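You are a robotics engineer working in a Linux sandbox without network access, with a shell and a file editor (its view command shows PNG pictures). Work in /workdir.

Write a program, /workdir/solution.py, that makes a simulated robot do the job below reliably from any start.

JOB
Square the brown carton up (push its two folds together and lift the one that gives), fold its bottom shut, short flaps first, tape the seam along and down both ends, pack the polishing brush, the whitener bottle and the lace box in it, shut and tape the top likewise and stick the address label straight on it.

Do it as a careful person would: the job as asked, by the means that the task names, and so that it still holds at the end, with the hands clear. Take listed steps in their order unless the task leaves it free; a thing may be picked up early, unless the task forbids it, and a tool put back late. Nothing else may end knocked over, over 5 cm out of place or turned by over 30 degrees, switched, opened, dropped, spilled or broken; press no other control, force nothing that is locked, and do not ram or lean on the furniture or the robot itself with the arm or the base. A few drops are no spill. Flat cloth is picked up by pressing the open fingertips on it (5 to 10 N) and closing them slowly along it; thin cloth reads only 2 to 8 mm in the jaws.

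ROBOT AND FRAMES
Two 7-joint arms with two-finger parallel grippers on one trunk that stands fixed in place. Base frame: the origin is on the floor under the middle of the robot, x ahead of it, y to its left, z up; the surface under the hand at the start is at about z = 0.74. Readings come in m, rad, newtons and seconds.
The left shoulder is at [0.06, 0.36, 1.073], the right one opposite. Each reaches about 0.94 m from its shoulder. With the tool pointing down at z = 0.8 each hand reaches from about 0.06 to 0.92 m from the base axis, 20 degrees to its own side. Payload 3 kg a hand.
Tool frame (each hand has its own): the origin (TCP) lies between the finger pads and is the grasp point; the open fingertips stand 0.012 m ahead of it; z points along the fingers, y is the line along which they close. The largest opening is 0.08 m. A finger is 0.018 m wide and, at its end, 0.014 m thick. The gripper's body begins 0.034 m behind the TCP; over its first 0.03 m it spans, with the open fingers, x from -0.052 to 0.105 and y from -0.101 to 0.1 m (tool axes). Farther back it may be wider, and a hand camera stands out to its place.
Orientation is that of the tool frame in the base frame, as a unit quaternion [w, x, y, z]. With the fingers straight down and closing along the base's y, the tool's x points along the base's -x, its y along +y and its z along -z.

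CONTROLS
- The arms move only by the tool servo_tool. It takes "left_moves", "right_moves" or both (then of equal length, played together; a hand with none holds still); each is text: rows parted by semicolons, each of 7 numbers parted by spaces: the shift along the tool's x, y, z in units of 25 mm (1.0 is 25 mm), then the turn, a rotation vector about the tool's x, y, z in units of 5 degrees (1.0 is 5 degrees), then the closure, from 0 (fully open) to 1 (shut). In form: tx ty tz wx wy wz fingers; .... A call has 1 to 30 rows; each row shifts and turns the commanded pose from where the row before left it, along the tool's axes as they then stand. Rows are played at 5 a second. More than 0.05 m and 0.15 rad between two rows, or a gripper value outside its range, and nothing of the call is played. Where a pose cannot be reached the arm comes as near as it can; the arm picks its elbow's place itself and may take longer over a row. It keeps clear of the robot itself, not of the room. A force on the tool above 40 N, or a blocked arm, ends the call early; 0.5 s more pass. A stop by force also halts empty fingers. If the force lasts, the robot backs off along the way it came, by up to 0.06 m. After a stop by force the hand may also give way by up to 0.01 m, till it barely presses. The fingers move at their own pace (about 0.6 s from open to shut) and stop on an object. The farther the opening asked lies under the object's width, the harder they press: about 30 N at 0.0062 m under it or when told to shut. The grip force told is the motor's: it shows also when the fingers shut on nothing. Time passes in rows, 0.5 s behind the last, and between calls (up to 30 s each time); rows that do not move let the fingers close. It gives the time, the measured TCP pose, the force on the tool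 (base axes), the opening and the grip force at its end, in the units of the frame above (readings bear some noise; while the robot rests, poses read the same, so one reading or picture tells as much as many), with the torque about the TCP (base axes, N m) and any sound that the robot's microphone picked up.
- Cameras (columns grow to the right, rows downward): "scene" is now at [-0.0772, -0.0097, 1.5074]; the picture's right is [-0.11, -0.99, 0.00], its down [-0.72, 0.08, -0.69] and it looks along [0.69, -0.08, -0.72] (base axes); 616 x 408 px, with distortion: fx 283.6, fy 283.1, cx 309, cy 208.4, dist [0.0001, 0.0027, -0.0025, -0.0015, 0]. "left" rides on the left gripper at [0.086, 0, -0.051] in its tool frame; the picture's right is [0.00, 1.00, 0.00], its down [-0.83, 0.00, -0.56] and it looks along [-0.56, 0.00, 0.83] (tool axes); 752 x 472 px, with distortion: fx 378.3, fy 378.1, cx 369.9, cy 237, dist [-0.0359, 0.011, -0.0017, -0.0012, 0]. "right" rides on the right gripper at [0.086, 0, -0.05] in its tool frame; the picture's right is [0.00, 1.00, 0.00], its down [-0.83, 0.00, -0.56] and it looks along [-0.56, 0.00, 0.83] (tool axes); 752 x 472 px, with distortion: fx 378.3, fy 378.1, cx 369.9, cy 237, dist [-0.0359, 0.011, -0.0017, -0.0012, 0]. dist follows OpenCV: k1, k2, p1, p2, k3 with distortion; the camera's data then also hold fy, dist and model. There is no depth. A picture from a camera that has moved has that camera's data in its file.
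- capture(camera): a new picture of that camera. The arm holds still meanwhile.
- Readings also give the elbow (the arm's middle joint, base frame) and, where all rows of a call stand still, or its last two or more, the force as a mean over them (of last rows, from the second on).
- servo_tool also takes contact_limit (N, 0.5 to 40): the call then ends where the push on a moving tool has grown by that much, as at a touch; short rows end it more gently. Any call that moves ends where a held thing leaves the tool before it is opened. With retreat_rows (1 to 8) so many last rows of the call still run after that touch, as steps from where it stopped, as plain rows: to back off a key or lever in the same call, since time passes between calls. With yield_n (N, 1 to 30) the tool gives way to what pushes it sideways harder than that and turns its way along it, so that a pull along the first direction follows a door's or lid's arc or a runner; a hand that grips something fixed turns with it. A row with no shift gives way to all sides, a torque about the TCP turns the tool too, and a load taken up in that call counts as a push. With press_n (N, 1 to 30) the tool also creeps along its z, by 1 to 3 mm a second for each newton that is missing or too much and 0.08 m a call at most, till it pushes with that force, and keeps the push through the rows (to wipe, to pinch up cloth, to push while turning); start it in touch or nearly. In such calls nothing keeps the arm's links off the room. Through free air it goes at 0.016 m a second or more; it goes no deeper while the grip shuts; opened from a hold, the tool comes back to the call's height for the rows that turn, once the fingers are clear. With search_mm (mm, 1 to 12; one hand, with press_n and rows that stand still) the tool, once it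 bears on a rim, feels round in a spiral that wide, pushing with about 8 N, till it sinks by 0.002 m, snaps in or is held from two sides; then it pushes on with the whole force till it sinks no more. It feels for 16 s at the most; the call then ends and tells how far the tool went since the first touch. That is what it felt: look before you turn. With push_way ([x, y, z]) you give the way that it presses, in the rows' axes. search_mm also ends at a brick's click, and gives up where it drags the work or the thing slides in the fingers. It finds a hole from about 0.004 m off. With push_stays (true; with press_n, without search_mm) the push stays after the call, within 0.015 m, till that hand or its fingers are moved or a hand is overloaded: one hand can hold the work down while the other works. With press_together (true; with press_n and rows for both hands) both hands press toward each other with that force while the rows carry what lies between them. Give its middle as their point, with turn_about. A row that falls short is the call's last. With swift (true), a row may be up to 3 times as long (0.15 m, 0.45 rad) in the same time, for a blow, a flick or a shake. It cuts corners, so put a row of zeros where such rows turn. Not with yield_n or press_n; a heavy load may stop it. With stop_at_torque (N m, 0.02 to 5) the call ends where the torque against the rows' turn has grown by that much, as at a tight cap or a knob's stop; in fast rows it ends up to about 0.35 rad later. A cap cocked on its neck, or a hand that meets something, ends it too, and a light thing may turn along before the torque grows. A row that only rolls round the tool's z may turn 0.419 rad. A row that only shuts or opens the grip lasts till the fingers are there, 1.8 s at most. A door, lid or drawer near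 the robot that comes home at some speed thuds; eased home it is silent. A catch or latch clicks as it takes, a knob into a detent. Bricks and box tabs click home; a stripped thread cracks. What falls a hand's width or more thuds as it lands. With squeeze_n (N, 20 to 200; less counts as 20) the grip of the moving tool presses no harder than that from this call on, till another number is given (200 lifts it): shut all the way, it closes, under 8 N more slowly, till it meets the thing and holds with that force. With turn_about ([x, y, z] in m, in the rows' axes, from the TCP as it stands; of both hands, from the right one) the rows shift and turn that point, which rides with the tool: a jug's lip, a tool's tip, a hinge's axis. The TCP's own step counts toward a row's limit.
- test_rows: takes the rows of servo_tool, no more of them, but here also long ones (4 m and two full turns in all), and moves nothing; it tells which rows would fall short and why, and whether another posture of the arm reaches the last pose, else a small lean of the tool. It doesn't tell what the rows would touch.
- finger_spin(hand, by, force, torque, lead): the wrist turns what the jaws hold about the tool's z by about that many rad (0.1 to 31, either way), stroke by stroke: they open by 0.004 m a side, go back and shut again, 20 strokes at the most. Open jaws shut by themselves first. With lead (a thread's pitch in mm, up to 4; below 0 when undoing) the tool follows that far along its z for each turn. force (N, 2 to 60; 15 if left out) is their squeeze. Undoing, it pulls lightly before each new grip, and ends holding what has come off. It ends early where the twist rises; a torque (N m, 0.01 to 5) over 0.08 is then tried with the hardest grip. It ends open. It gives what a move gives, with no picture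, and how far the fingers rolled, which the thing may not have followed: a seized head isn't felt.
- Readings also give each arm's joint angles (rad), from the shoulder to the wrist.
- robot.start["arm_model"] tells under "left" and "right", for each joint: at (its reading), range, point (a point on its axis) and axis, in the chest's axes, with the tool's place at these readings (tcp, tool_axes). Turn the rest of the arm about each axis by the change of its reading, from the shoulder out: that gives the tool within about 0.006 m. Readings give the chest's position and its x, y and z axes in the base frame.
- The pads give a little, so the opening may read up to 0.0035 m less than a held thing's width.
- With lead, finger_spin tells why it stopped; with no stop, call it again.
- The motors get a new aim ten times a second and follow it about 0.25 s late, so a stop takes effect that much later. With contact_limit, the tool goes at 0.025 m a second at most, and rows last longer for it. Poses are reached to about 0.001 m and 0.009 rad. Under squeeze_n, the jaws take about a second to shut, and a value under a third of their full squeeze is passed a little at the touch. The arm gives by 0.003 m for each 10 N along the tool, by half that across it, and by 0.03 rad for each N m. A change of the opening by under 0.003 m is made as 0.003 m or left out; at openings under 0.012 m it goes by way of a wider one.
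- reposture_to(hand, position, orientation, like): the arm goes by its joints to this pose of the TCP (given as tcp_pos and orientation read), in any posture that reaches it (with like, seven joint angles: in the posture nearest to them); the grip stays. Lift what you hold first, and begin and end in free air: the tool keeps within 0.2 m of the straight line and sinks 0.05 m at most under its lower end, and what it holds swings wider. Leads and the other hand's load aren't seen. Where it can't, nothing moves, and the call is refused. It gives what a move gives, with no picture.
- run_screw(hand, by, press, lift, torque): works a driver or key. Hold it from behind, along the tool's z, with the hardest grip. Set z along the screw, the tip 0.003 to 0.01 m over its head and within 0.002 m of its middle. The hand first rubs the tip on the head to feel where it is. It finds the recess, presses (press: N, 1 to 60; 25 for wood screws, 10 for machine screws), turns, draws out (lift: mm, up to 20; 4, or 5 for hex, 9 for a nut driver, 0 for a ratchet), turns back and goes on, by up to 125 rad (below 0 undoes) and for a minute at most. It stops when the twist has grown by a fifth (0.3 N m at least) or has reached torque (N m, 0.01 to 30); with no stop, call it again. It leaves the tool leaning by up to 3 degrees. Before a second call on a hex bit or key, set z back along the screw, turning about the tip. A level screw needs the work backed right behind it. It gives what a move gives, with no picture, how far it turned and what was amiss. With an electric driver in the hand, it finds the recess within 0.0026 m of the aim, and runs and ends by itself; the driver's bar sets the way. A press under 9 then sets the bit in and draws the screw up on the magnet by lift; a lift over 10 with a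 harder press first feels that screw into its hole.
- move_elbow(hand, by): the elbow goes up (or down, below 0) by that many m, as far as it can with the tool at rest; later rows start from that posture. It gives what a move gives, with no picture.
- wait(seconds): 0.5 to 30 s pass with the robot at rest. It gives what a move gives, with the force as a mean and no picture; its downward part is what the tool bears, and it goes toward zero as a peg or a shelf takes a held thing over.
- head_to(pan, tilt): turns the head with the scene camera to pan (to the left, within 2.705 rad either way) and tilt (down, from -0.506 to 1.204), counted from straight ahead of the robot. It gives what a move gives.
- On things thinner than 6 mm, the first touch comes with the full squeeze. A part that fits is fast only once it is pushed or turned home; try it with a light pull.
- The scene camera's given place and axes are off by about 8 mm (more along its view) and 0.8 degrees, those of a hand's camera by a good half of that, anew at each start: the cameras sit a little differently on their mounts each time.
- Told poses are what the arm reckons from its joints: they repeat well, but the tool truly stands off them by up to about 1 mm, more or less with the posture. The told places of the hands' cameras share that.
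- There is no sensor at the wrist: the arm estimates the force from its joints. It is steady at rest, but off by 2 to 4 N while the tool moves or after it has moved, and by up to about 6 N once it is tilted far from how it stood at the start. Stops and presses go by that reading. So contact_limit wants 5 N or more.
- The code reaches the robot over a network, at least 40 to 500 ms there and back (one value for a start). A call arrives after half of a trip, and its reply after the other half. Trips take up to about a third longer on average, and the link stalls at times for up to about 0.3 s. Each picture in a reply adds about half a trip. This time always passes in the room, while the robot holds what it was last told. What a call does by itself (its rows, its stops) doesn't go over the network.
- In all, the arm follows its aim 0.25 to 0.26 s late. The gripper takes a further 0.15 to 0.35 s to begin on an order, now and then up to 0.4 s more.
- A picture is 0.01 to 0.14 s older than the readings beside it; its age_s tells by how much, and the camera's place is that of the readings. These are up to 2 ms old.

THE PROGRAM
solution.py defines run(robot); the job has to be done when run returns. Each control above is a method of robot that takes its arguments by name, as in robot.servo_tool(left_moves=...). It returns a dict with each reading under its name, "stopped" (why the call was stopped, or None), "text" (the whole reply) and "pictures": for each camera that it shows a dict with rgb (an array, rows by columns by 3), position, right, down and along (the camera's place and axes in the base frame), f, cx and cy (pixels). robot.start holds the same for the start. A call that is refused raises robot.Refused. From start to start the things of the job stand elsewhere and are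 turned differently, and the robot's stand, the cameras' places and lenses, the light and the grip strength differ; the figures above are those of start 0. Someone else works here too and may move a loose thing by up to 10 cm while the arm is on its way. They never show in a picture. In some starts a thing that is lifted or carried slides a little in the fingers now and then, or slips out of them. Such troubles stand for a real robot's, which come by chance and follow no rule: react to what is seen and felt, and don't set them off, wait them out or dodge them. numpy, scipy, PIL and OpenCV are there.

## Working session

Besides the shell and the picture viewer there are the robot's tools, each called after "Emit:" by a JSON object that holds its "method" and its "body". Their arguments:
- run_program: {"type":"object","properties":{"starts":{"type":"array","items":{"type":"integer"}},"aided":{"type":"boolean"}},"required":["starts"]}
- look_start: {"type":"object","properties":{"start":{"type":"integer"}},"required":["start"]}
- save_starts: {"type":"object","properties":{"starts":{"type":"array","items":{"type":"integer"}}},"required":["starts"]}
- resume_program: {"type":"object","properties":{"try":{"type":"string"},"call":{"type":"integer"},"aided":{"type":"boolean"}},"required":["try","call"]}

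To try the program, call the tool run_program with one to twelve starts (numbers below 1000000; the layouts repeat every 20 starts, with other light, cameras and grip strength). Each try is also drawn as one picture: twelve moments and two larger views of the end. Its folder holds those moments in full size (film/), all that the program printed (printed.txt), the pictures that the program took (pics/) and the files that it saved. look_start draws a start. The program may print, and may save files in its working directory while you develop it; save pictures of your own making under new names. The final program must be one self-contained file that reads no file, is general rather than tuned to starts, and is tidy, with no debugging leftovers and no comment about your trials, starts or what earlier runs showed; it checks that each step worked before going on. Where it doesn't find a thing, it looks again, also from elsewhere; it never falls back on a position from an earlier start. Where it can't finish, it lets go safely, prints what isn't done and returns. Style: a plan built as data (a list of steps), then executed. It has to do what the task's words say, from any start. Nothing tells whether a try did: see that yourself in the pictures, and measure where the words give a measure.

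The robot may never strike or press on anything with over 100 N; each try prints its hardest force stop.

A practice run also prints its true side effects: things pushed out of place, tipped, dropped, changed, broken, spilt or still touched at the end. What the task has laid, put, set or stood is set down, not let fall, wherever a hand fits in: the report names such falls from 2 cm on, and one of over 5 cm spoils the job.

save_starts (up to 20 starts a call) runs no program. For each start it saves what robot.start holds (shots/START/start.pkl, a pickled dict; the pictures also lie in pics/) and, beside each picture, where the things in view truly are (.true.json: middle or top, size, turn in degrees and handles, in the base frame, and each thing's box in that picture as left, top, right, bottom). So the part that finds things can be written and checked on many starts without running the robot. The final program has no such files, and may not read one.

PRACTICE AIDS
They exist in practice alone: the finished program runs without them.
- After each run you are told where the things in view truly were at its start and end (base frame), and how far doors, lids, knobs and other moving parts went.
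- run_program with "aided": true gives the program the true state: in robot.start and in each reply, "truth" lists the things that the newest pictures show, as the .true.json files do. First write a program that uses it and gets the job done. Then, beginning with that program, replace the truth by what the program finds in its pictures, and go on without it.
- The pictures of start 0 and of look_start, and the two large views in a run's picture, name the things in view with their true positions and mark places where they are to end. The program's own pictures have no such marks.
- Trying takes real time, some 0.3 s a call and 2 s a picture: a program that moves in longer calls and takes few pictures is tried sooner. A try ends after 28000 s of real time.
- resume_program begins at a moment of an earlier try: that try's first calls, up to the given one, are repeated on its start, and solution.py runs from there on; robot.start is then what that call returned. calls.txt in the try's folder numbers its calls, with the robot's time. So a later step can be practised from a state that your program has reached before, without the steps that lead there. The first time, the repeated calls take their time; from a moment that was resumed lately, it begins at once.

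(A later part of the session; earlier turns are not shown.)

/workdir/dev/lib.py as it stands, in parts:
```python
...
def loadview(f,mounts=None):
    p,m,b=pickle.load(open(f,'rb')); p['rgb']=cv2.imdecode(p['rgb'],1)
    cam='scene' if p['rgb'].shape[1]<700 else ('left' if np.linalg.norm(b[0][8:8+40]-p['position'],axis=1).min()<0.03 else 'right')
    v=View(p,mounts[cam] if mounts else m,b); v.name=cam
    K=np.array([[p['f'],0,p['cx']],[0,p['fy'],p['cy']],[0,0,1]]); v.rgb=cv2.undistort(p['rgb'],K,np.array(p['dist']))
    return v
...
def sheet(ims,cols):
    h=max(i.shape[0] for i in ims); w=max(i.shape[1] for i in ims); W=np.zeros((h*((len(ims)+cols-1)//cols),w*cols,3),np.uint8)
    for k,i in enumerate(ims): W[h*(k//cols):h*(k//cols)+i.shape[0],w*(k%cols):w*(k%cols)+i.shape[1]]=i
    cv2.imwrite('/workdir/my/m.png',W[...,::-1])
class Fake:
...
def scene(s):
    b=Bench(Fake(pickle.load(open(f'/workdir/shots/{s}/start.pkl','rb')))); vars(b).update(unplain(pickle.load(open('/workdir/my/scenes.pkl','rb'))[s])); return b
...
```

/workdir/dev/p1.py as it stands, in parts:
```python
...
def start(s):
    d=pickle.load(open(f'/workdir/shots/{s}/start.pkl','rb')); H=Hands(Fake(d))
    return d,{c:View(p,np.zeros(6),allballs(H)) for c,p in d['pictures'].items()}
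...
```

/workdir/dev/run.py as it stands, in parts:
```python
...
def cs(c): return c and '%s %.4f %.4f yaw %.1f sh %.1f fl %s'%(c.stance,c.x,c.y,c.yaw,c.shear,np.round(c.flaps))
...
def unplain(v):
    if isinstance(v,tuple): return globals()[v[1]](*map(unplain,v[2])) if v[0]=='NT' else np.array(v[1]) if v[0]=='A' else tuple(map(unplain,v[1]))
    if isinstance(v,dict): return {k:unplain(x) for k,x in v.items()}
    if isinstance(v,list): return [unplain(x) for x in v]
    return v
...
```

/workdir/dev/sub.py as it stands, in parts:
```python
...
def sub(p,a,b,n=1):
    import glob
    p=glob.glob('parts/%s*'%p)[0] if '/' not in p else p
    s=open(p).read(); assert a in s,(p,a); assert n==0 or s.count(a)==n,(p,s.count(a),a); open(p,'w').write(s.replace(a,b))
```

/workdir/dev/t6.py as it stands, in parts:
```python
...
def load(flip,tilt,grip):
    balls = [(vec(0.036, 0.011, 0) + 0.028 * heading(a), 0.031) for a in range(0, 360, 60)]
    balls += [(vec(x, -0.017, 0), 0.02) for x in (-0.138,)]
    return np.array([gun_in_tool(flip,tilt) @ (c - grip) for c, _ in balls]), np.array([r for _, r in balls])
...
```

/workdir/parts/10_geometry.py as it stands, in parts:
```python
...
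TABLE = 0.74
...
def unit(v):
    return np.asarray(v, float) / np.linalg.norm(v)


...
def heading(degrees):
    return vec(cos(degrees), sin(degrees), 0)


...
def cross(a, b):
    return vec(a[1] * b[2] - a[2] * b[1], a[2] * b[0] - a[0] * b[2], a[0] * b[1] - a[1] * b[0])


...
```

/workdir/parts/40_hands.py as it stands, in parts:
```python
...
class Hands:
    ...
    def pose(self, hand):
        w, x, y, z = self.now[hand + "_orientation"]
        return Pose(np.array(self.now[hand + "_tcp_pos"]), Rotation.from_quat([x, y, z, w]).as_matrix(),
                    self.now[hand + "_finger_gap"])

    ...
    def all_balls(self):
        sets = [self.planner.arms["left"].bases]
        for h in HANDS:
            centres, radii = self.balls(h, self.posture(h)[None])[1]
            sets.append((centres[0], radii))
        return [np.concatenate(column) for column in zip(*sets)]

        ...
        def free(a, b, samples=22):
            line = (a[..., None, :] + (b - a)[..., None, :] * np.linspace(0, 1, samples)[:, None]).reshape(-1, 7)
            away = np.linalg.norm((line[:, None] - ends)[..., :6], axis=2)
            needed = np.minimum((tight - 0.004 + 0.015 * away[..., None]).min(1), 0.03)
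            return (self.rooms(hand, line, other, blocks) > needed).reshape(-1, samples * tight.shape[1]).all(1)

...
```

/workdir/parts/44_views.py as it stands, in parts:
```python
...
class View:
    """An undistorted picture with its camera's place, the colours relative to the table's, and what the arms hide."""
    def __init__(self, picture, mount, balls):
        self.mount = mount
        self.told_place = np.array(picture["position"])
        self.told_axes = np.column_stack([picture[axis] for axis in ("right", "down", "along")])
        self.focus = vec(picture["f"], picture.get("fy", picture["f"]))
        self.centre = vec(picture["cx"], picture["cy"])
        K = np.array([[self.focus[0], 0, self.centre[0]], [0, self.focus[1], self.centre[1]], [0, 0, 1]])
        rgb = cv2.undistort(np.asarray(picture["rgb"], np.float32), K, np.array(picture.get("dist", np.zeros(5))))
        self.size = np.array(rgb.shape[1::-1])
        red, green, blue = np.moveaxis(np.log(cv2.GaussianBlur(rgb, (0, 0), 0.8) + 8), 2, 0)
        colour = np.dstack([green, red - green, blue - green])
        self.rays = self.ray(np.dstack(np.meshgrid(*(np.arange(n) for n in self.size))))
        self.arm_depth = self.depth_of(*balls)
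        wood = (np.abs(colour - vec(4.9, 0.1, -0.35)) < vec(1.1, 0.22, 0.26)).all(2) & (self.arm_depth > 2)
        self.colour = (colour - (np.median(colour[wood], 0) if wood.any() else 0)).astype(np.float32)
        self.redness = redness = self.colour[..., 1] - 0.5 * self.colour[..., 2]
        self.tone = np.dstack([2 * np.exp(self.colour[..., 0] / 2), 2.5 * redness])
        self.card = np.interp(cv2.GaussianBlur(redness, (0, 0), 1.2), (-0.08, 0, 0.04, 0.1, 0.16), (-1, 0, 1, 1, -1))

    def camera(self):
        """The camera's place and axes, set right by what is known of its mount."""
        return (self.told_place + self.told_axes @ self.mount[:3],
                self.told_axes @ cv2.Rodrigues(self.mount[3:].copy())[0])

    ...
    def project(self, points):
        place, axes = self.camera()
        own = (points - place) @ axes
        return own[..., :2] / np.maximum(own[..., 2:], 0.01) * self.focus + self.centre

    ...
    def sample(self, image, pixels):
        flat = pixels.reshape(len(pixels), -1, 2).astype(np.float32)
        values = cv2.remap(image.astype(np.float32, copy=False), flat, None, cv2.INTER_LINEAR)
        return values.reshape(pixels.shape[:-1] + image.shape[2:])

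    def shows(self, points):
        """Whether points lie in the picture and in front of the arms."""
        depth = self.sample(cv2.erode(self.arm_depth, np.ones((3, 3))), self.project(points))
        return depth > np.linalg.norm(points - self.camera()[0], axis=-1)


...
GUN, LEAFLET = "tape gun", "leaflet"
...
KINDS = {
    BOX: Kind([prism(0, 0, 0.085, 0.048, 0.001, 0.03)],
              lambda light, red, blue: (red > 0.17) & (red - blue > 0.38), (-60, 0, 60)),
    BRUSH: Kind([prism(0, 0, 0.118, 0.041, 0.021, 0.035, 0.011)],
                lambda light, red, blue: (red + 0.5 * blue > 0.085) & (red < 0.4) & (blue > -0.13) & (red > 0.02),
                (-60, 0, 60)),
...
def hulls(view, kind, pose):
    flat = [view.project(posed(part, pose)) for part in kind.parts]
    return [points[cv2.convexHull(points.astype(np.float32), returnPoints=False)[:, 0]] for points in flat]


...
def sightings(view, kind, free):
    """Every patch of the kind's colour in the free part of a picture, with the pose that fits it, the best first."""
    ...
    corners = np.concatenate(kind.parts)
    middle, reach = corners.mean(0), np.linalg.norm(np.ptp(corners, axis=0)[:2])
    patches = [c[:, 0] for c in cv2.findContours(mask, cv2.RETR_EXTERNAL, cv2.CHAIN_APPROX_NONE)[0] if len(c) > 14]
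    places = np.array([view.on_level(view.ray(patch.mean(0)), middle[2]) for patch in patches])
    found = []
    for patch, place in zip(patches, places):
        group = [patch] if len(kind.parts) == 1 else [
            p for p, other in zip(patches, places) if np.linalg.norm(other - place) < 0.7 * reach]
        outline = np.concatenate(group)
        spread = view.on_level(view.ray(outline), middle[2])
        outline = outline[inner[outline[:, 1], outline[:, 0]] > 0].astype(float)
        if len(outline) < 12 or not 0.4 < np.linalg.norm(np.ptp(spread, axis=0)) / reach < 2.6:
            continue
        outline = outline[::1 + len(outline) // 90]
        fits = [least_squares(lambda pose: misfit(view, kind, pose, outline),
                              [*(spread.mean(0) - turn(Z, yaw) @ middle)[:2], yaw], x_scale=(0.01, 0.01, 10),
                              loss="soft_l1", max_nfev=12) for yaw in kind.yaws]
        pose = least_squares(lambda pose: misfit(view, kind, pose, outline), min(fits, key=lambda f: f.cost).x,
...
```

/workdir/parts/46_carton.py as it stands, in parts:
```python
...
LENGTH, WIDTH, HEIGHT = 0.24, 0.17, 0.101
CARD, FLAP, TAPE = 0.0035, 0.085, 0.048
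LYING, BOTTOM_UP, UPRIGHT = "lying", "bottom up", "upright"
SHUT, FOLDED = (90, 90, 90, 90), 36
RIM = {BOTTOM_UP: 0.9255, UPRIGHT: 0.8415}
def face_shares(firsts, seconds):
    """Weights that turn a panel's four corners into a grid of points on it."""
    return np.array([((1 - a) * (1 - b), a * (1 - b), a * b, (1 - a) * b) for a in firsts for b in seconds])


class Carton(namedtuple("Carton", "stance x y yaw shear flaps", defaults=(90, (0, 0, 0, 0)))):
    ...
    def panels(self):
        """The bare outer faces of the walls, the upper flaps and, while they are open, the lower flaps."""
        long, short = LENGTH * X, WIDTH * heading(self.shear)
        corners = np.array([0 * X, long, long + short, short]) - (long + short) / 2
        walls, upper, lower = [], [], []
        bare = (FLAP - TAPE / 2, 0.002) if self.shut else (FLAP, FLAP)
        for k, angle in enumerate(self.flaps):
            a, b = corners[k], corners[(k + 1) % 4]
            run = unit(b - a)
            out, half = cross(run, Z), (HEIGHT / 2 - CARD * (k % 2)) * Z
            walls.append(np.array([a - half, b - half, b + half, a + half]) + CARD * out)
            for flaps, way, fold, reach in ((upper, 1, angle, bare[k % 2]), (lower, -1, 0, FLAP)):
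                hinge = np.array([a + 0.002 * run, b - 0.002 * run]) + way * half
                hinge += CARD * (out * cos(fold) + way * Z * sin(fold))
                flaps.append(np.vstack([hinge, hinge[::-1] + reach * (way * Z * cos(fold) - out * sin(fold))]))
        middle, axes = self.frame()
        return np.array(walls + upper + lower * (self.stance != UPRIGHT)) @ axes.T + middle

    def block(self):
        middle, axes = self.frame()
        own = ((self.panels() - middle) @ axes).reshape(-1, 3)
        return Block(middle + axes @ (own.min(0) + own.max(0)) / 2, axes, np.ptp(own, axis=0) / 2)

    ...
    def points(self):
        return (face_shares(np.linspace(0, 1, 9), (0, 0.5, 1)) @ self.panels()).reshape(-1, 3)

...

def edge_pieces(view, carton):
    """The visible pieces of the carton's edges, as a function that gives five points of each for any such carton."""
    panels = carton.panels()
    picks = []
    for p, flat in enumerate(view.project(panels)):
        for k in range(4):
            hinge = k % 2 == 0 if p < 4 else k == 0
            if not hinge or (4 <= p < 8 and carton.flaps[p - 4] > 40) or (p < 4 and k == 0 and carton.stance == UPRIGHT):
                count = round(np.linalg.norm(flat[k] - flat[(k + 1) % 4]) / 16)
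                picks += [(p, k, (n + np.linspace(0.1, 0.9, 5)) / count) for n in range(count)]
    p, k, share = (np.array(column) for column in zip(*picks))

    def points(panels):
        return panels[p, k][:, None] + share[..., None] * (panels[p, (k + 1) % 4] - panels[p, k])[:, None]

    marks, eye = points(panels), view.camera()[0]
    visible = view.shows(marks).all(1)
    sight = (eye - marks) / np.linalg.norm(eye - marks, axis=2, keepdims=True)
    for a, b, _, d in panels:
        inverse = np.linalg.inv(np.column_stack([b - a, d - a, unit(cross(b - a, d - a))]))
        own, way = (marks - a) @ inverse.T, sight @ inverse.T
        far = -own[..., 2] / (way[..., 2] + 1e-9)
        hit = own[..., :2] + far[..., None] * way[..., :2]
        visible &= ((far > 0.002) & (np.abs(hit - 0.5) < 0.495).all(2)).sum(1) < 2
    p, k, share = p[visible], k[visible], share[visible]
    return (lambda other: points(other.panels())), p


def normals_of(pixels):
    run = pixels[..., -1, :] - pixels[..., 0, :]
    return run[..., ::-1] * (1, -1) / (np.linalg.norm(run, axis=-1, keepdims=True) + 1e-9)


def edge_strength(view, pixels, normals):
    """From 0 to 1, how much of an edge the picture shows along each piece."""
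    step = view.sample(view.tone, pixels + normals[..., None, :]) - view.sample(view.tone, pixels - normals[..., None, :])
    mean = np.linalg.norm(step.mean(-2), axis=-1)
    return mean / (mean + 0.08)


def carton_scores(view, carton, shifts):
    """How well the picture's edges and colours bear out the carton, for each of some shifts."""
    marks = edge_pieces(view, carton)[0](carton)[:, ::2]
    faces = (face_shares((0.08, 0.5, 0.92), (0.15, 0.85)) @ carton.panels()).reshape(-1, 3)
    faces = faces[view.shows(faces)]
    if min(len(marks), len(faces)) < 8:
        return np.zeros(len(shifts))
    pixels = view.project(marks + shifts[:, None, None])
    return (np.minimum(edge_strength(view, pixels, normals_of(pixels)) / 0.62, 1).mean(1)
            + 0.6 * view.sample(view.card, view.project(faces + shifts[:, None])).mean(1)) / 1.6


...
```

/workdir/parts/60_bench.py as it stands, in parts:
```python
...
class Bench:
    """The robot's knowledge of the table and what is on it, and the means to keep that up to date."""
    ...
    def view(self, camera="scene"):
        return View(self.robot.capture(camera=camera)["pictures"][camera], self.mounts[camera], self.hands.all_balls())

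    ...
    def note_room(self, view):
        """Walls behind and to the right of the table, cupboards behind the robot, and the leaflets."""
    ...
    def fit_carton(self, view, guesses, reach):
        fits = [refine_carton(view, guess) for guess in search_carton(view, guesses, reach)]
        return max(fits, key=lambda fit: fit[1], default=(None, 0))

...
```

View /workdir/my/m.png

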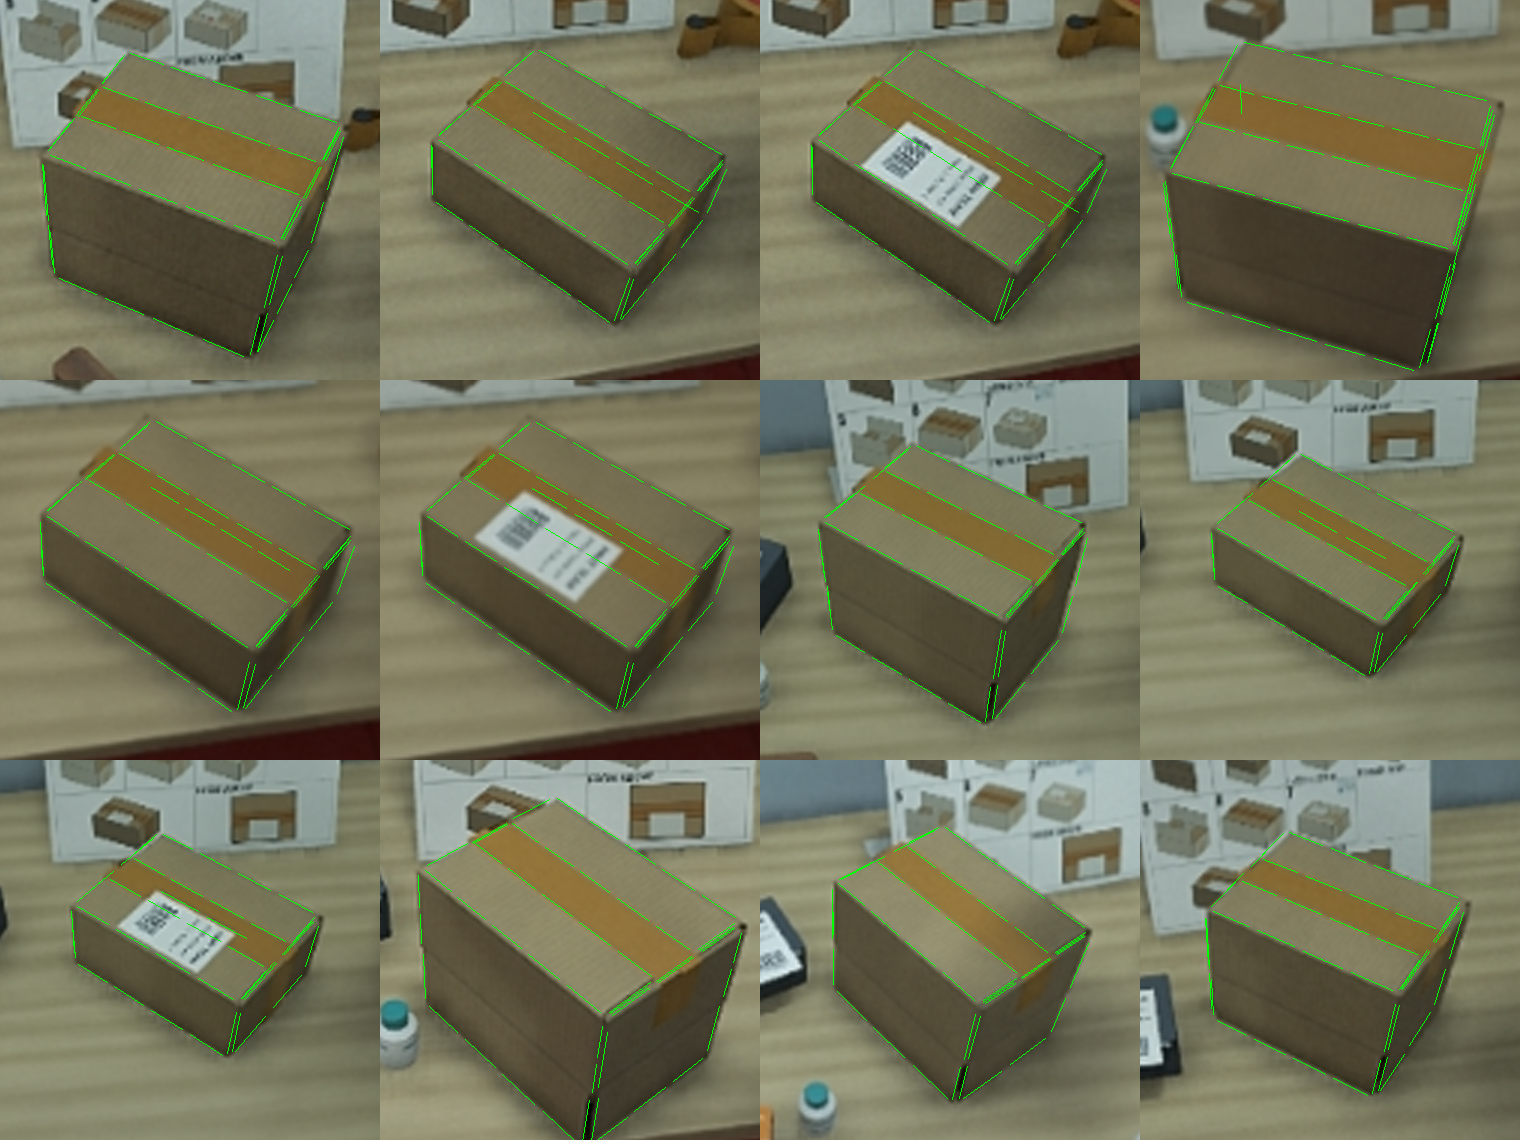

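```bash
cd /workdir && cp -r parts my/parts_072 && cat dev/sub.py && python3 - <<'EOF'
exec(open('/workdir/dev/sub.py').read())
sub('46','''        """The bare outer faces of the walls, the upper flaps and, while they are open, the lower flaps."""
        long, short = LENGTH * X, WIDTH * heading(self.shear)
        corners = np.array([0 * X, long, long + short, short]) - (long + short) / 2
        walls, upper, lower = [], [], []
        bare = (FLAP - TAPE / 2, 0.002) if self.shut else (FLAP, FLAP)
        for k, angle in enumerate(self.flaps):
''','''        """The outer faces of the walls, the upper flaps and, while they are open, the lower flaps."""
        if self.shut:
            return self.shut_panels()
        long, short = LENGTH * X, WIDTH * heading(self.shear)
        corners = np.array([0 * X, long, long + short, short]) - (long + short) / 2
        walls, upper, lower = [], [], []
        for k, angle in enumerate(self.flaps):
''')
sub('46','''            for flaps, way, fold, reach in ((upper, 1, angle, bare[k % 2]), (lower, -1, 0, FLAP)):''','''            for flaps, way, fold in ((upper, 1, angle), (lower, -1, 0)):''')
sub('46','''hinge[::-1] + reach * (way''','''hinge[::-1] + FLAP * (way''')
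sub('46','''    def block(self):
''','''    def shut_panels(self):
        """The four sides, the two bare parts of the top, and the tape between them."""
        def corner(end, across, z):
            return self.middle + end * (LENGTH / 2 + CARD) * self.along + across * heading(self.yaw + self.shear) + z * Z

        top, side = RIM[self.stance] + CARD, WIDTH / 2 + CARD
        ring = [(-1, -side), (1, -side), (1, side), (-1, side)]
        sides = [[corner(*a, TABLE), corner(*b, TABLE), corner(*b, top), corner(*a, top)] for a, b in zip(ring, ring[1:] + ring)]
        strips = [[corner(-1, a, top), corner(1, a, top), corner(1, b, top), corner(-1, b, top)]
                  for a, b in ((-side, -TAPE / 2), (side, TAPE / 2), (-TAPE / 2, TAPE / 2))]
        return np.array(sides + strips)

    def block(self):
''')
sub('46','''def edge_pieces(view, carton):
''','''def in_sight(view, panels, points):
    """Whether points are hidden neither by the arms nor by the panels."""
    visible, sight = view.shows(points), view.camera()[0] - points
    sight /= np.linalg.norm(sight, axis=-1, keepdims=True)
    for a, b, _, d in panels:
        inverse = np.linalg.inv(np.column_stack([b - a, d - a, unit(cross(b - a, d - a))]))
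        own, way = (points - a) @ inverse.T, sight @ inverse.T
        far = -own[..., 2] / (way[..., 2] + 1e-9)
        hit = own[..., :2] + far[..., None] * way[..., :2]
        visible &= (far < 0.002) | (np.abs(hit - 0.5) > 0.498).any(-1)
    return visible


def edge_pieces(view, carton):
''')
sub('46','''            if not hinge or (4 <= p < 8 and carton.flaps[p - 4] > 40) or (p < 4 and k == 0 and carton.stance == UPRIGHT):
''','''            bent = 4 <= p < 8 and carton.flaps[p - 4] > 40 or p < 4 and k == 0 and carton.stance == UPRIGHT
            if (k != 3 if p < 4 else p < 6) if carton.shut else bent or not hinge:
''')
sub('46','''    marks, eye = points(panels), view.camera()[0]
    visible = view.shows(marks).all(1)
    sight = (eye - marks) / np.linalg.norm(eye - marks, axis=2, keepdims=True)
    for a, b, _, d in panels:
        inverse = np.linalg.inv(np.column_stack([b - a, d - a, unit(cross(b - a, d - a))]))
        own, way = (marks - a) @ inverse.T, sight @ inverse.T
        far = -own[..., 2] / (way[..., 2] + 1e-9)
        hit = own[..., :2] + far[..., None] * way[..., :2]
        visible &= ((far > 0.002) & (np.abs(hit - 0.5) < 0.495).all(2)).sum(1) < 2
''','''    visible = in_sight(view, panels, points(panels)).sum(1) > 3
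''')
EOF
cat > dev/f41.py <<'EOF'
exec(open('/workdir/dev/lib.py').read())
R={}
for run,act,k,f,est,tr,mounts,ln in pickle.load(open('/workdir/my/located.pkl','rb')):
    est,tr=unplain(est),unplain(tr)
    v=loadview(f,{k:np.array(m) for k,m in mounts.items()})
    if tr.shut: tr=tr._replace(flaps=SHUT,shear=90)
    P=tr.panels(); F=face_shares((0.15,0.5,0.85),(0.25,0.75))@P
    vis=in_sight(v,P,F); red=v.sample(cv2.GaussianBlur(v.redness,(0,0),1.2),v.project(F))
    for p in range(len(P)):
        key=(run[-2:],'tape' if tr.shut and p==6 else 'top' if tr.shut and p>3 else 'wall')
        if act not in('press_label','lay_label'): R.setdefault(key,[]).extend(red[p][vis[p]])
    ring=np.array([tr.middle+r*heading(a)+TABLE*Z for r in(0.17,0.2) for a in range(0,360,15)]); ring=ring[in_sight(v,P,ring)&(ring[:,0]>0.42)]
    R.setdefault((run[-2:],'table'),[]).extend(v.sample(cv2.GaussianBlur(v.redness,(0,0),1.2),v.project(ring)))
for k in sorted(R,key=lambda k:k[::-1]): print(k,len(R[k]),np.percentile(R[k],[3,15,50,85,97]))
EOF
python3 dev/f41.py
```

```text
import os; os.chdir('/workdir')
def sub(p,a,b,n=1):
    import glob
    p=glob.glob('parts/%s*'%p)[0] if '/' not in p else p
    s=open(p).read(); assert a in s,(p,a); assert n==0 or s.count(a)==n,(p,s.count(a),a); open(p,'w').write(s.replace(a,b))
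('22', 'table') 210 [-0.009 -0.005  0.001  0.016  0.032]
('27', 'table') 173 [-0.019 -0.013  0.001  0.01   0.047]
('36', 'table') 283 [-0.007 -0.004  0.004  0.02   0.05 ]
('39', 'table') 28 [-0.018 -0.014  0.007  0.795  0.85 ]
('40', 'table') 183 [-0.528 -0.022 -0.008  0.004  0.011]
('43', 'table') 141 [-0.213 -0.009 -0.001  0.006  0.014]
('48', 'table') 203 [-0.177 -0.022 -0.     0.01   0.025]
('22', 'tape') 24 [0.333 0.352 0.39  0.405 0.416]
('27', 'tape') 24 [0.348 0.367 0.39  0.406 0.414]
('36', 'tape') 18 [0.384 0.386 0.391 0.399 0.404]
('40', 'tape') 6 [0.361 0.361 0.375 0.386 0.391]
('43', 'tape') 12 [0.336 0.353 0.377 0.39  0.394]
('48', 'tape') 18 [0.35  0.373 0.384 0.393 0.399]
('22', 'top') 48 [0.026 0.035 0.042 0.046 0.048]
('27', 'top') 48 [0.031 0.035 0.039 0.045 0.049]
('36', 'top') 37 [0.023 0.033 0.038 0.051 0.056]
('40', 'top') 12 [0.026 0.03  0.034 0.04  0.045]
('43', 'top') 24 [0.024 0.032 0.039 0.048 0.054]
('48', 'top') 36 [0.02  0.033 0.04  0.05  0.059]
('22', 'wall') 567 [0.014 0.039 0.077 0.118 0.147]
('27', 'wall') 518 [0.013 0.035 0.078 0.111 0.143]
('36', 'wall') 508 [0.014 0.042 0.082 0.114 0.138]
('39', 'wall') 52 [0.004 0.031 0.076 0.109 0.119]
('40', 'wall') 455 [0.03  0.044 0.08  0.123 0.152]
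('43', 'wall') 415 [-0.008  0.024  0.067  0.109  0.123]
('48', 'wall') 542 [0.019 0.041 0.075 0.116 0.151]
```

```bash
cd /workdir && python3 - <<'EOF'
exec(open('/workdir/dev/sub.py').read())
sub('46','''    faces = (face_shares((0.08, 0.5, 0.92), (0.15, 0.85)) @ carton.panels()).reshape(-1, 3)
    faces = faces[view.shows(faces)]
    if min(len(marks), len(faces)) < 8:
        return np.zeros(len(shifts))
    pixels = view.project(marks + shifts[:, None, None])
    return (np.minimum(edge_strength(view, pixels, normals_of(pixels)) / 0.62, 1).mean(1)
            + 0.6 * view.sample(view.card, view.project(faces + shifts[:, None])).mean(1)) / 1.6
''','''    faces = face_shares((0.08, 0.29, 0.5, 0.71, 0.92), (0.2, 0.8)) @ carton.panels()
    panel, spot = np.nonzero(in_sight(view, carton.panels(), faces))
    if min(len(marks), len(spot)) < 8:
        return np.zeros(len(shifts))
    redness = view.sample(view.redness, view.project(faces[panel, spot] + shifts[:, None]))
    colour = np.where(carton.shut & (panel == 6), np.interp(redness, (0, TAPED), (-1, 1)),
                      np.interp(redness, (-0.08, 0, 0.035, 0.16, TAPED), (-1, 0, 1, 1, -1)))
    pixels = view.project(marks + shifts[:, None, None])
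    return (np.minimum(edge_strength(view, pixels, normals_of(pixels)) / 0.62, 1).mean(1) + 0.6 * colour.mean(1)) / 1.6
''')
sub('46','''RIM = {''','''TAPED = 0.26
RIM = {''')
sub('44','''        self.redness = redness = self.colour[..., 1] - 0.5 * self.colour[..., 2]
        self.tone = np.dstack([2 * np.exp(self.colour[..., 0] / 2), 2.5 * redness])
        self.card = np.interp(cv2.GaussianBlur(redness, (0, 0), 1.2), (-0.08, 0, 0.04, 0.1, 0.16), (-1, 0, 1, 1, -1))
''','''        redness = self.colour[..., 1] - 0.5 * self.colour[..., 2]
        self.tone = np.dstack([2 * np.exp(self.colour[..., 0] / 2), 2.5 * redness])
        self.redness = cv2.GaussianBlur(redness, (0, 0), 1.2)
''')
EOF
cat > dev/f42.py <<'EOF'
exec(open('/workdir/dev/lib.py').read())
R={}; rng=np.random.default_rng(0); b=scene(0)
for run,act,k,f,est,tr,mounts,ln in pickle.load(open('/workdir/my/located.pkl','rb')):
    est,tr=unplain(est),unplain(tr)
    key=tr.stance[0]+('L' if 'label' in act and tr.shut else 'S' if tr.shut else 'F' if tr.flaps[0]>30 else 'H' if tr.flaps[1]>50 else 'O')
    if len(sys.argv)>1 and key[1] not in sys.argv[1]: continue
    v=loadview(f,{k:np.array(m) for k,m in mounts.items()})
    if tr.shut: tr=tr._replace(flaps=SHUT,shear=90)
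    g=tr._replace(x=tr.x+rng.normal(0,.01),y=tr.y+rng.normal(0,.01),yaw=tr.yaw+rng.normal(0,2))
    c,s=b.fit_carton(v,[g],0.035)
    alt=g._replace(flaps=(48,90,48,90)) if key[1] in 'SLH' else g._replace(flaps=SHUT) if key[1]=='F' else g._replace(flaps=(0,95,0,95))
    s2=b.fit_carton(v,[alt],0.035)[1]
    R.setdefault(key,[]).append([1000*(c.x-tr.x),1000*(c.y-tr.y),c.yaw-tr.yaw,s,s-s2])
np.set_printoptions(precision=2)
for k in sorted(R): a=np.array(R[k]); print(k,len(a),'mean',a.mean(0),'min',a.min(0),'max',a.max(0))
EOF
time python3 dev/f42.py
```

```text
bF 7 mean [ 0.09 -0.66  0.07  0.89  0.14] min [-2.78 -3.93 -0.87  0.87  0.1 ] max [2.48 1.68 0.62 0.92 0.19]
bH 6 mean [ 0.63 -0.64  0.21  0.97  0.13] min [-1.48 -4.21 -0.26  0.94  0.1 ] max [3.35 2.19 0.81 0.98 0.16]
bO 14 mean [ 1.23 -1.81 -0.18  0.92  0.05] min [-1.96 -3.74 -1.22  0.86  0.  ] max [4.74 0.4  0.92 0.96 0.1 ]
bS 11 mean [-1.73 -1.42 -0.17  0.95  0.16] min [-5.72 -4.14 -0.67  0.94  0.13] max [0.33 0.62 0.33 0.97 0.2 ]
uF 4 mean [ 1.06 -0.56  0.33  0.91  0.15] min [-1.77 -1.5  -0.11  0.88  0.11] max [3.45 0.25 0.52 0.94 0.17]
uH 7 mean [1.99 0.66 0.66 0.94 0.14] min [-2.7  -2.4   0.1   0.88  0.06] max [4.44 3.31 1.33 0.96 0.18]
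uL 10 mean [-4.65 -3.92  0.92  0.81  0.03] min [-33.79 -33.49  -0.28   0.61  -0.36] max [3.03 1.26 6.87 0.95 0.21]
uO 28 mean [ 1.09 -0.06  0.42  0.93  0.09] min [-4.65 -3.12 -0.68  0.9   0.01] max [5.46 2.34 1.62 0.96 0.13]
uS 4 mean [ 0.17 -0.49  0.21  0.94  0.17] min [-2.41 -2.58 -0.08  0.93  0.15] max [3.06 1.06 0.52 0.95 0.2 ]
real	0m19.609s
user	0m19.687s
sys	0m0.483s
```

```bash
cd /workdir && python3 - <<'EOF'
exec(open('/workdir/dev/sub.py').read())
sub('46','''    pixels = view.project(marks + shifts[:, None, None])
''','''    colour[(redness < -0.1) & (panel > 3) & carton.shut] = 0.5
    pixels = view.project(marks + shifts[:, None, None])
''')
sub('46','''    """How well the picture's edges and colours bear out the carton, for each of some shifts."""''','''    """How well the picture's edges and colours bear out the carton, for each of some shifts. A shut top may bear the label."""''')
EOF
python3 dev/f42.py LS; python3 - <<'EOF'
exec(open('/workdir/dev/lib.py').read())
b=scene(0); ims=[]
for run,act,k,f,est,tr,mounts,ln in pickle.load(open('/workdir/my/located.pkl','rb')):
    est,tr=unplain(est),unplain(tr)
    if 'label' not in act: continue
    v=loadview(f,{k:np.array(m) for k,m in mounts.items()}); c,s=b.fit_carton(v,[tr._replace(flaps=SHUT,shear=90)],0.035)
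    print(run,act,cs(c),round(s,2),np.round(1000*(c.x-tr.x)),np.round(1000*(c.y-tr.y)))
EOF
```

```text
bS 11 mean [-1.57 -1.44 -0.15  0.95  0.16] min [-4.49 -4.41 -0.71  0.93  0.13] max [0.63 0.84 0.33 0.97 0.19]
uL 10 mean [ 0.33 -0.46  0.46  0.9   0.12] min [-2.34 -2.91 -0.41  0.87  0.02] max [3.25 2.21 2.38 0.99 0.17]
uS 4 mean [ 0.09 -0.53  0.2   0.94  0.16] min [-2.41 -2.53 -0.    0.93  0.15] max [2.83 1.08 0.54 0.95 0.18]
072_start22 peel_label upright 0.4331 -0.2421 yaw -140.6 sh 90.0 fl [90. 90. 90. 90.] 0.94 -0.0 1.0
072_start22 lay_label upright 0.4331 -0.2428 yaw -140.7 sh 90.0 fl [90. 90. 90. 90.] 0.88 -0.0 1.0
072_start22 press_label upright 0.4330 -0.2436 yaw -140.6 sh 90.0 fl [90. 90. 90. 90.] 0.89 -1.0 -0.0
072_start27 peel_label upright 0.4539 -0.2076 yaw -138.5 sh 90.0 fl [90. 90. 90. 90.] 0.92 3.0 -0.0
072_start27 lay_label upright 0.4562 -0.2054 yaw -139.3 sh 90.0 fl [90. 90. 90. 90.] 0.88 2.0 -1.0
072_start27 press_label upright 0.4566 -0.2058 yaw -139.4 sh 90.0 fl [90. 90. 90. 90.] 0.87 3.0 -1.0
072_start36 peel_label upright 0.5303 -0.2035 yaw -136.5 sh 90.0 fl [90. 90. 90. 90.] 0.99 -1.0 -3.0
072_start36 lay_label upright 0.5318 -0.2009 yaw -137.6 sh 90.0 fl [90. 90. 90. 90.] 0.87 -2.0 -2.0
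072_start36 press_label upright 0.5320 -0.2008 yaw -137.7 sh 90.0 fl [90. 90. 90. 90.] 0.87 -2.0 -2.0
072_start48 peel_label upright 0.4982 -0.2466 yaw -137.3 sh 90.0 fl [90. 90. 90. 90.] 0.93 2.0 1.0
```

```bash
cd /workdir && cat dev/f32.py; python3 - <<'EOF'
import json,glob
for s in (5,):
    for f in glob.glob(f'/workdir/shots/{s}/pics/*scene*.true.json'):
        for t in json.load(open(f))['things']: print({k:v for k,v in t.items() if k in('name','centre','top','size','yaw')}) if 'flap' not in t['name'] and 'wall' not in t['name'] else 0
EOF
ls shots | tr '\n' ' '; grep -l scenes.pkl dev/*.py
```

```text
exec(open('/workdir/dev/lib.py').read())
for s in map(int,sys.argv[1:]):
    d=pickle.load(open(f'/workdir/shots/{s}/start.pkl','rb')); b=Bench(Fake(d))
    T={}
    for f in glob.glob(f'/workdir/shots/{s}/pics/*.true.json'):
        for t in json.load(open(f))['things']: T[t['name'].replace('red ','')]=t
    v=View(d['pictures']['scene'],b.mounts['scene'],b.hands.all_balls()); b.note_room(v)
    out=[]
    for n in (*GOODS,LABEL,GUN):
        x=b.sight(v,n,seen=0.4)
        out.append('%s %s'%(n.split()[1][:3],'%.2f/%.1f e%2.0f'%(x.match,x.seen,1000*math.dist(x.pose[:2],T[n]['centre'][:2]) if n in T else -1) if x else 'NONE'))
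        if x: b.things[n]=x.pose
    sc=-1
    if LABEL in b.things and GUN in b.things:
        G=[Carton(LYING,b.edge+0.2,(b.things[LABEL][1]+b.things[GUN][1])/2,y,2) for y in range(-135,-44,3)]
        c,sc=b.fit_carton(v,G,0.16)
    print(s,'%.3f'%b.edge,len(b.fixed),*out,'carton %.2f dyaw %.1f'%(sc,c.yaw-T.get('brown carton',{'yaw':0})['yaw']),'rgb',np.median(d['pictures']['scene']['rgb'][150:300,200:400].reshape(-1,3),0),flush=True)
{'name': 'brown carton', 'centre': [0.514, -0.248, 0.742], 'size': [0.24, 0.101, 0.004], 'yaw': -89.0}
{'name': 'polishing brush', 'centre': [0.385, -0.021, 0.759], 'size': [0.12, 0.042, 0.038], 'yaw': -164.0}
{'name': 'brown carton inside', 'top': [0.469, -0.249, 0.828], 'size': [0.228, 0.158], 'yaw': -89.0}
{'name': 'whitener bottle', 'centre': [0.37, 0.09, 0.775], 'size': [0.042, 0.042, 0.071], 'yaw': -24.0}
{'name': 'lace box', 'centre': [0.462, 0.131, 0.755], 'size': [0.085, 0.048, 0.03], 'yaw': 178.0}
{'name': 'address label', 'centre': [0.523, -0.015, 0.815], 'size': [0.076, 0.114, 0.0], 'yaw': -87.0}
{'name': 'label feeder', 'centre': [0.549, -0.013, 0.777], 'size': [0.12, 0.118, 0.075], 'yaw': -87.0}
{'name': 'steel rod', 'centre': [0.505, 0.302, 0.762], 'size': [0.308, 0.012, 0.012], 'yaw': 0.0}
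0 1 10 100 101 102 103 104 105 106 107 108 109 11 110 111 112 113 114 115 116 117 118 119 12 13 14 15 16 17 18 19 2 3 4 5 6 7 8 9 dev/lib.py
dev/scenes.py
```

```bash
cd /workdir && cat dev/scenes.py; cat > dev/f43.py <<'EOF'
exec(open('/workdir/dev/lib.py').read())
ims=[]
for s in map(int,sys.argv[1:]):
    d=pickle.load(open(f'/workdir/shots/{s}/start.pkl','rb')); b=Bench(Fake(d))
    v=View(d['pictures']['scene'],b.mounts['scene'],b.hands.all_balls()); b.note_room(v)
    p=d['pictures']['scene']; v.rgb=np.array(p['rgb']); im=v.rgb.copy(); o=[]
    for x in sightings(v,KINDS[LEAFLET],b.free(v)):
        if x.pose[0]>b.edge+0.25:
            o.append('%.2f/%.2f %s'%(x.match,x.seen,np.round(x.pose-(b.edge,0,0),2)))
            for h in hulls(v,KINDS[LEAFLET],x.pose): cv2.polylines(im,[h.round().astype(np.int32)],True,(0,255,0) if x.match>0.73 else (255,0,0))
    print(s,len(b.fixed)-3,o); im=im[:250,60:560].copy(); cv2.putText(im,str(s),(5,20),0,0.7,(255,255,0),2); ims.append(cv2.resize(im,None,fx=0.76,fy=0.76,interpolation=cv2.INTER_AREA))
sheet(ims,4)
EOF
python3 - <<'EOF'
exec(open('/workdir/dev/sub.py').read())
sub('44','''        outline = np.concatenate(group)
''','''        outline = np.concatenate(group)
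''')
EOF
python3 dev/f43.py $(seq 0 19)
```

```text
# build rough bench states for all 20 layouts from the start pictures
exec(open('/workdir/dev/lib.py').read())
out={}
for s in range(20):
    d=pickle.load(open(f'/workdir/shots/{s}/start.pkl','rb')); b=Bench(Fake(d)); T=truth(s)
    v=View(d['pictures']['scene'],b.mounts['scene'],b.hands.all_balls()); b.note_room(v)
    seen={n:b.sight(v,n,seen=0.4) for n in (*GOODS,LABEL,GUN)}
    def res(m):
        b.mounts['scene'][:]=m
        return np.concatenate([m/0.01]+[misfit(v,KINDS[n],vec(*T[n]['centre'][:2],f.pose[2]),f.outline)*0.3 for n,f in seen.items() if n in T])
    res(least_squares(res,np.zeros(6),x_scale=0.01,loss='soft_l1').x)
    v=View(d['pictures']['scene'],b.mounts['scene'],b.hands.all_balls()); b.note_room(v)
    for n,t in T.items():
        if 'leaflet' in n and t['centre'][1]<0.1:
            yaw=t['yaw']+90; b.fixed=[x for k,x in enumerate(b.fixed) if k<3 or x.centre[1]>0.2]+blocks_of(LEAFLET,vec(*(np.array(t['centre'])-0.0965*heading(yaw))[:2],yaw))
    if not any(x.centre[1]>0.2 for x in b.fixed[3:]): b.fixed+=blocks_of(LEAFLET,vec(b.edge+0.43,0.52,0))
    b.things={n:b.sight(v,n,seen=0.4).pose for n in seen}
    G=[Carton(LYING,b.edge+0.2,(b.things[LABEL][1]+b.things[GUN][1])/2,y,2) for y in range(-126,-55,3)]
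    b.carton,sc=b.fit_carton(v,G,0.16)
    print(s,'%.3f'%b.edge,len(b.fixed),[np.round(x.centre[:2],2) for x in b.fixed[3:]],cs(b.carton)[:32],'%.2f'%sc,b.things[GUN])
    out[s]=plain({a:v for a,v in vars(b).items() if a not in('robot','hands','planner')})
pickle.dump(out,open('/workdir/my/scenes.pkl','wb'))
for s in range(20):
    fs=sorted(glob.glob(f'/workdir/runs/*_start{s}/state01.txt'))
    if fs and int(fs[-1].split('/')[-2][:3])>=31:
        d=fs[-1].rsplit('/',1)[0]; b=Bench(Fake(pickle.load(open(f'/workdir/shots/{s}/start.pkl','rb')))); vars(b).update(unplain(eval(open(fs[-1]).read())['bench']))
        if '031_' in d: b.note_room(loadview(sorted(glob.glob(d+'/view*.pkl'))[-1],b.mounts))
        out[s]=plain({a:v for a,v in vars(b).items() if a not in('robot','hands','planner')}); print(s,d,len(b.fixed))
pickle.dump(out,open('/workdir/my/scenes.pkl','wb'))
0 2 ['0.98/0.45 [ 0.42 -0.27 -5.18]', '0.94/0.38 [ 0.46  0.52 -1.01]', '0.23/0.97 [  0.27   0.37 -88.01]', '0.12/0.87 [  0.29   0.54 -89.93]', '0.05/0.77 [ 0.3   0.5  90.24]']
1 2 ['0.94/0.47 [0.4  0.61 1.44]', '0.95/0.39 [ 0.45 -0.14  1.86]', '0.04/0.88 [ 0.28  0.61 91.15]']
2 1 ['0.96/0.43 [ 0.44  0.55 -0.24]', '0.47/0.91 [  0.36  -0.2  133.8 ]']
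3 1 ['0.62/0.66 [  0.42  -0.28 -87.26]', '0.96/0.31 [0.44 0.44 1.  ]']
4 2 ['1.00/0.34 [ 0.48 -0.17 -0.19]', '0.92/0.33 [ 0.45  0.64 -0.44]', '0.09/0.84 [  0.33   0.63 -88.35]']
5 0 ['0.83/0.72 [   0.42    0.48 -179.73]', '0.54/0.61 [  0.41  -0.16 136.76]']
6 1 ['0.91/0.50 [   0.46   -0.29 -176.15]', '0.93/0.37 [0.46 0.52 0.1 ]', '0.07/0.90 [  0.26   0.58 -89.02]']
7 2 ['0.97/0.39 [0.45 0.61 0.09]', '0.90/0.25 [ 0.48 -0.23 -1.85]']
8 1 ['0.98/0.41 [0.45 0.54 0.39]', '0.42/0.86 [  0.38  -0.2  135.32]']
9 1 ['0.96/0.43 [0.44 0.54 0.35]', '0.51/0.59 [ 0.35 -0.28 44.84]']
10 1 ['0.93/0.57 [  0.44   0.49 179.71]', '0.97/0.32 [ 0.48 -0.2   7.39]', '0.06/0.42 [ 0.31  0.52 89.93]']
11 1 ['0.76/0.62 [  0.44   0.53 162.71]', '0.96/0.23 [ 0.47 -0.29 -0.95]', '0.43/0.59 [  0.31   0.34 -90.03]']
12 2 ['0.99/0.44 [  0.44  -0.14 -16.94]', '0.96/0.41 [ 0.44  0.61 -0.07]']
13 2 ['0.96/0.41 [0.45 0.56 0.49]', '0.90/0.24 [ 0.5  -0.27  3.33]', '0.04/0.82 [ 0.31  0.58 91.57]']
14 1 ['0.97/0.40 [0.43 0.49 1.16]', '0.49/0.88 [  0.33  -0.19 131.43]', '0.03/0.80 [ 0.3   0.56 91.23]']
15 2 ['0.97/0.42 [0.44 0.57 0.04]', '0.92/0.24 [ 0.48 -0.24  1.94]', '0.20/0.88 [  0.34   0.39 -89.52]', '0.09/0.89 [  0.29   0.63 -89.78]']
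16 2 ['0.96/0.49 [0.42 0.59 0.41]', '0.97/0.41 [ 0.46 -0.25  5.5 ]', '0.04/0.87 [ 0.31  0.52 90.98]', '0.04/0.77 [ 0.34  0.59 91.04]', '0.03/0.53 [ 0.26  0.64 89.89]']
17 2 ['0.97/0.47 [0.41 0.6  0.56]', '0.99/0.38 [ 0.46 -0.16  1.08]', '0.07/0.88 [  0.29   0.61 -88.77]']
18 1 ['0.92/0.40 [ 0.45  0.6  -0.39]', '0.48/0.97 [  0.36  -0.15 158.39]']
19 0 ['0.88/0.32 [  0.44  -0.33 169.92]', '0.90/0.30 [   0.45    0.51 -179.34]', '0.64/0.47 [  0.26   0.36 -88.51]', '0.20/0.69 [  0.3    0.5  -88.65]', '0.22/0.36 [ 0.47 -0.1  34.59]', '0.06/0.70 [ 0.3   0.43 91.52]', '0.05/0.76 [ 0.3   0.58 91.78]']
```

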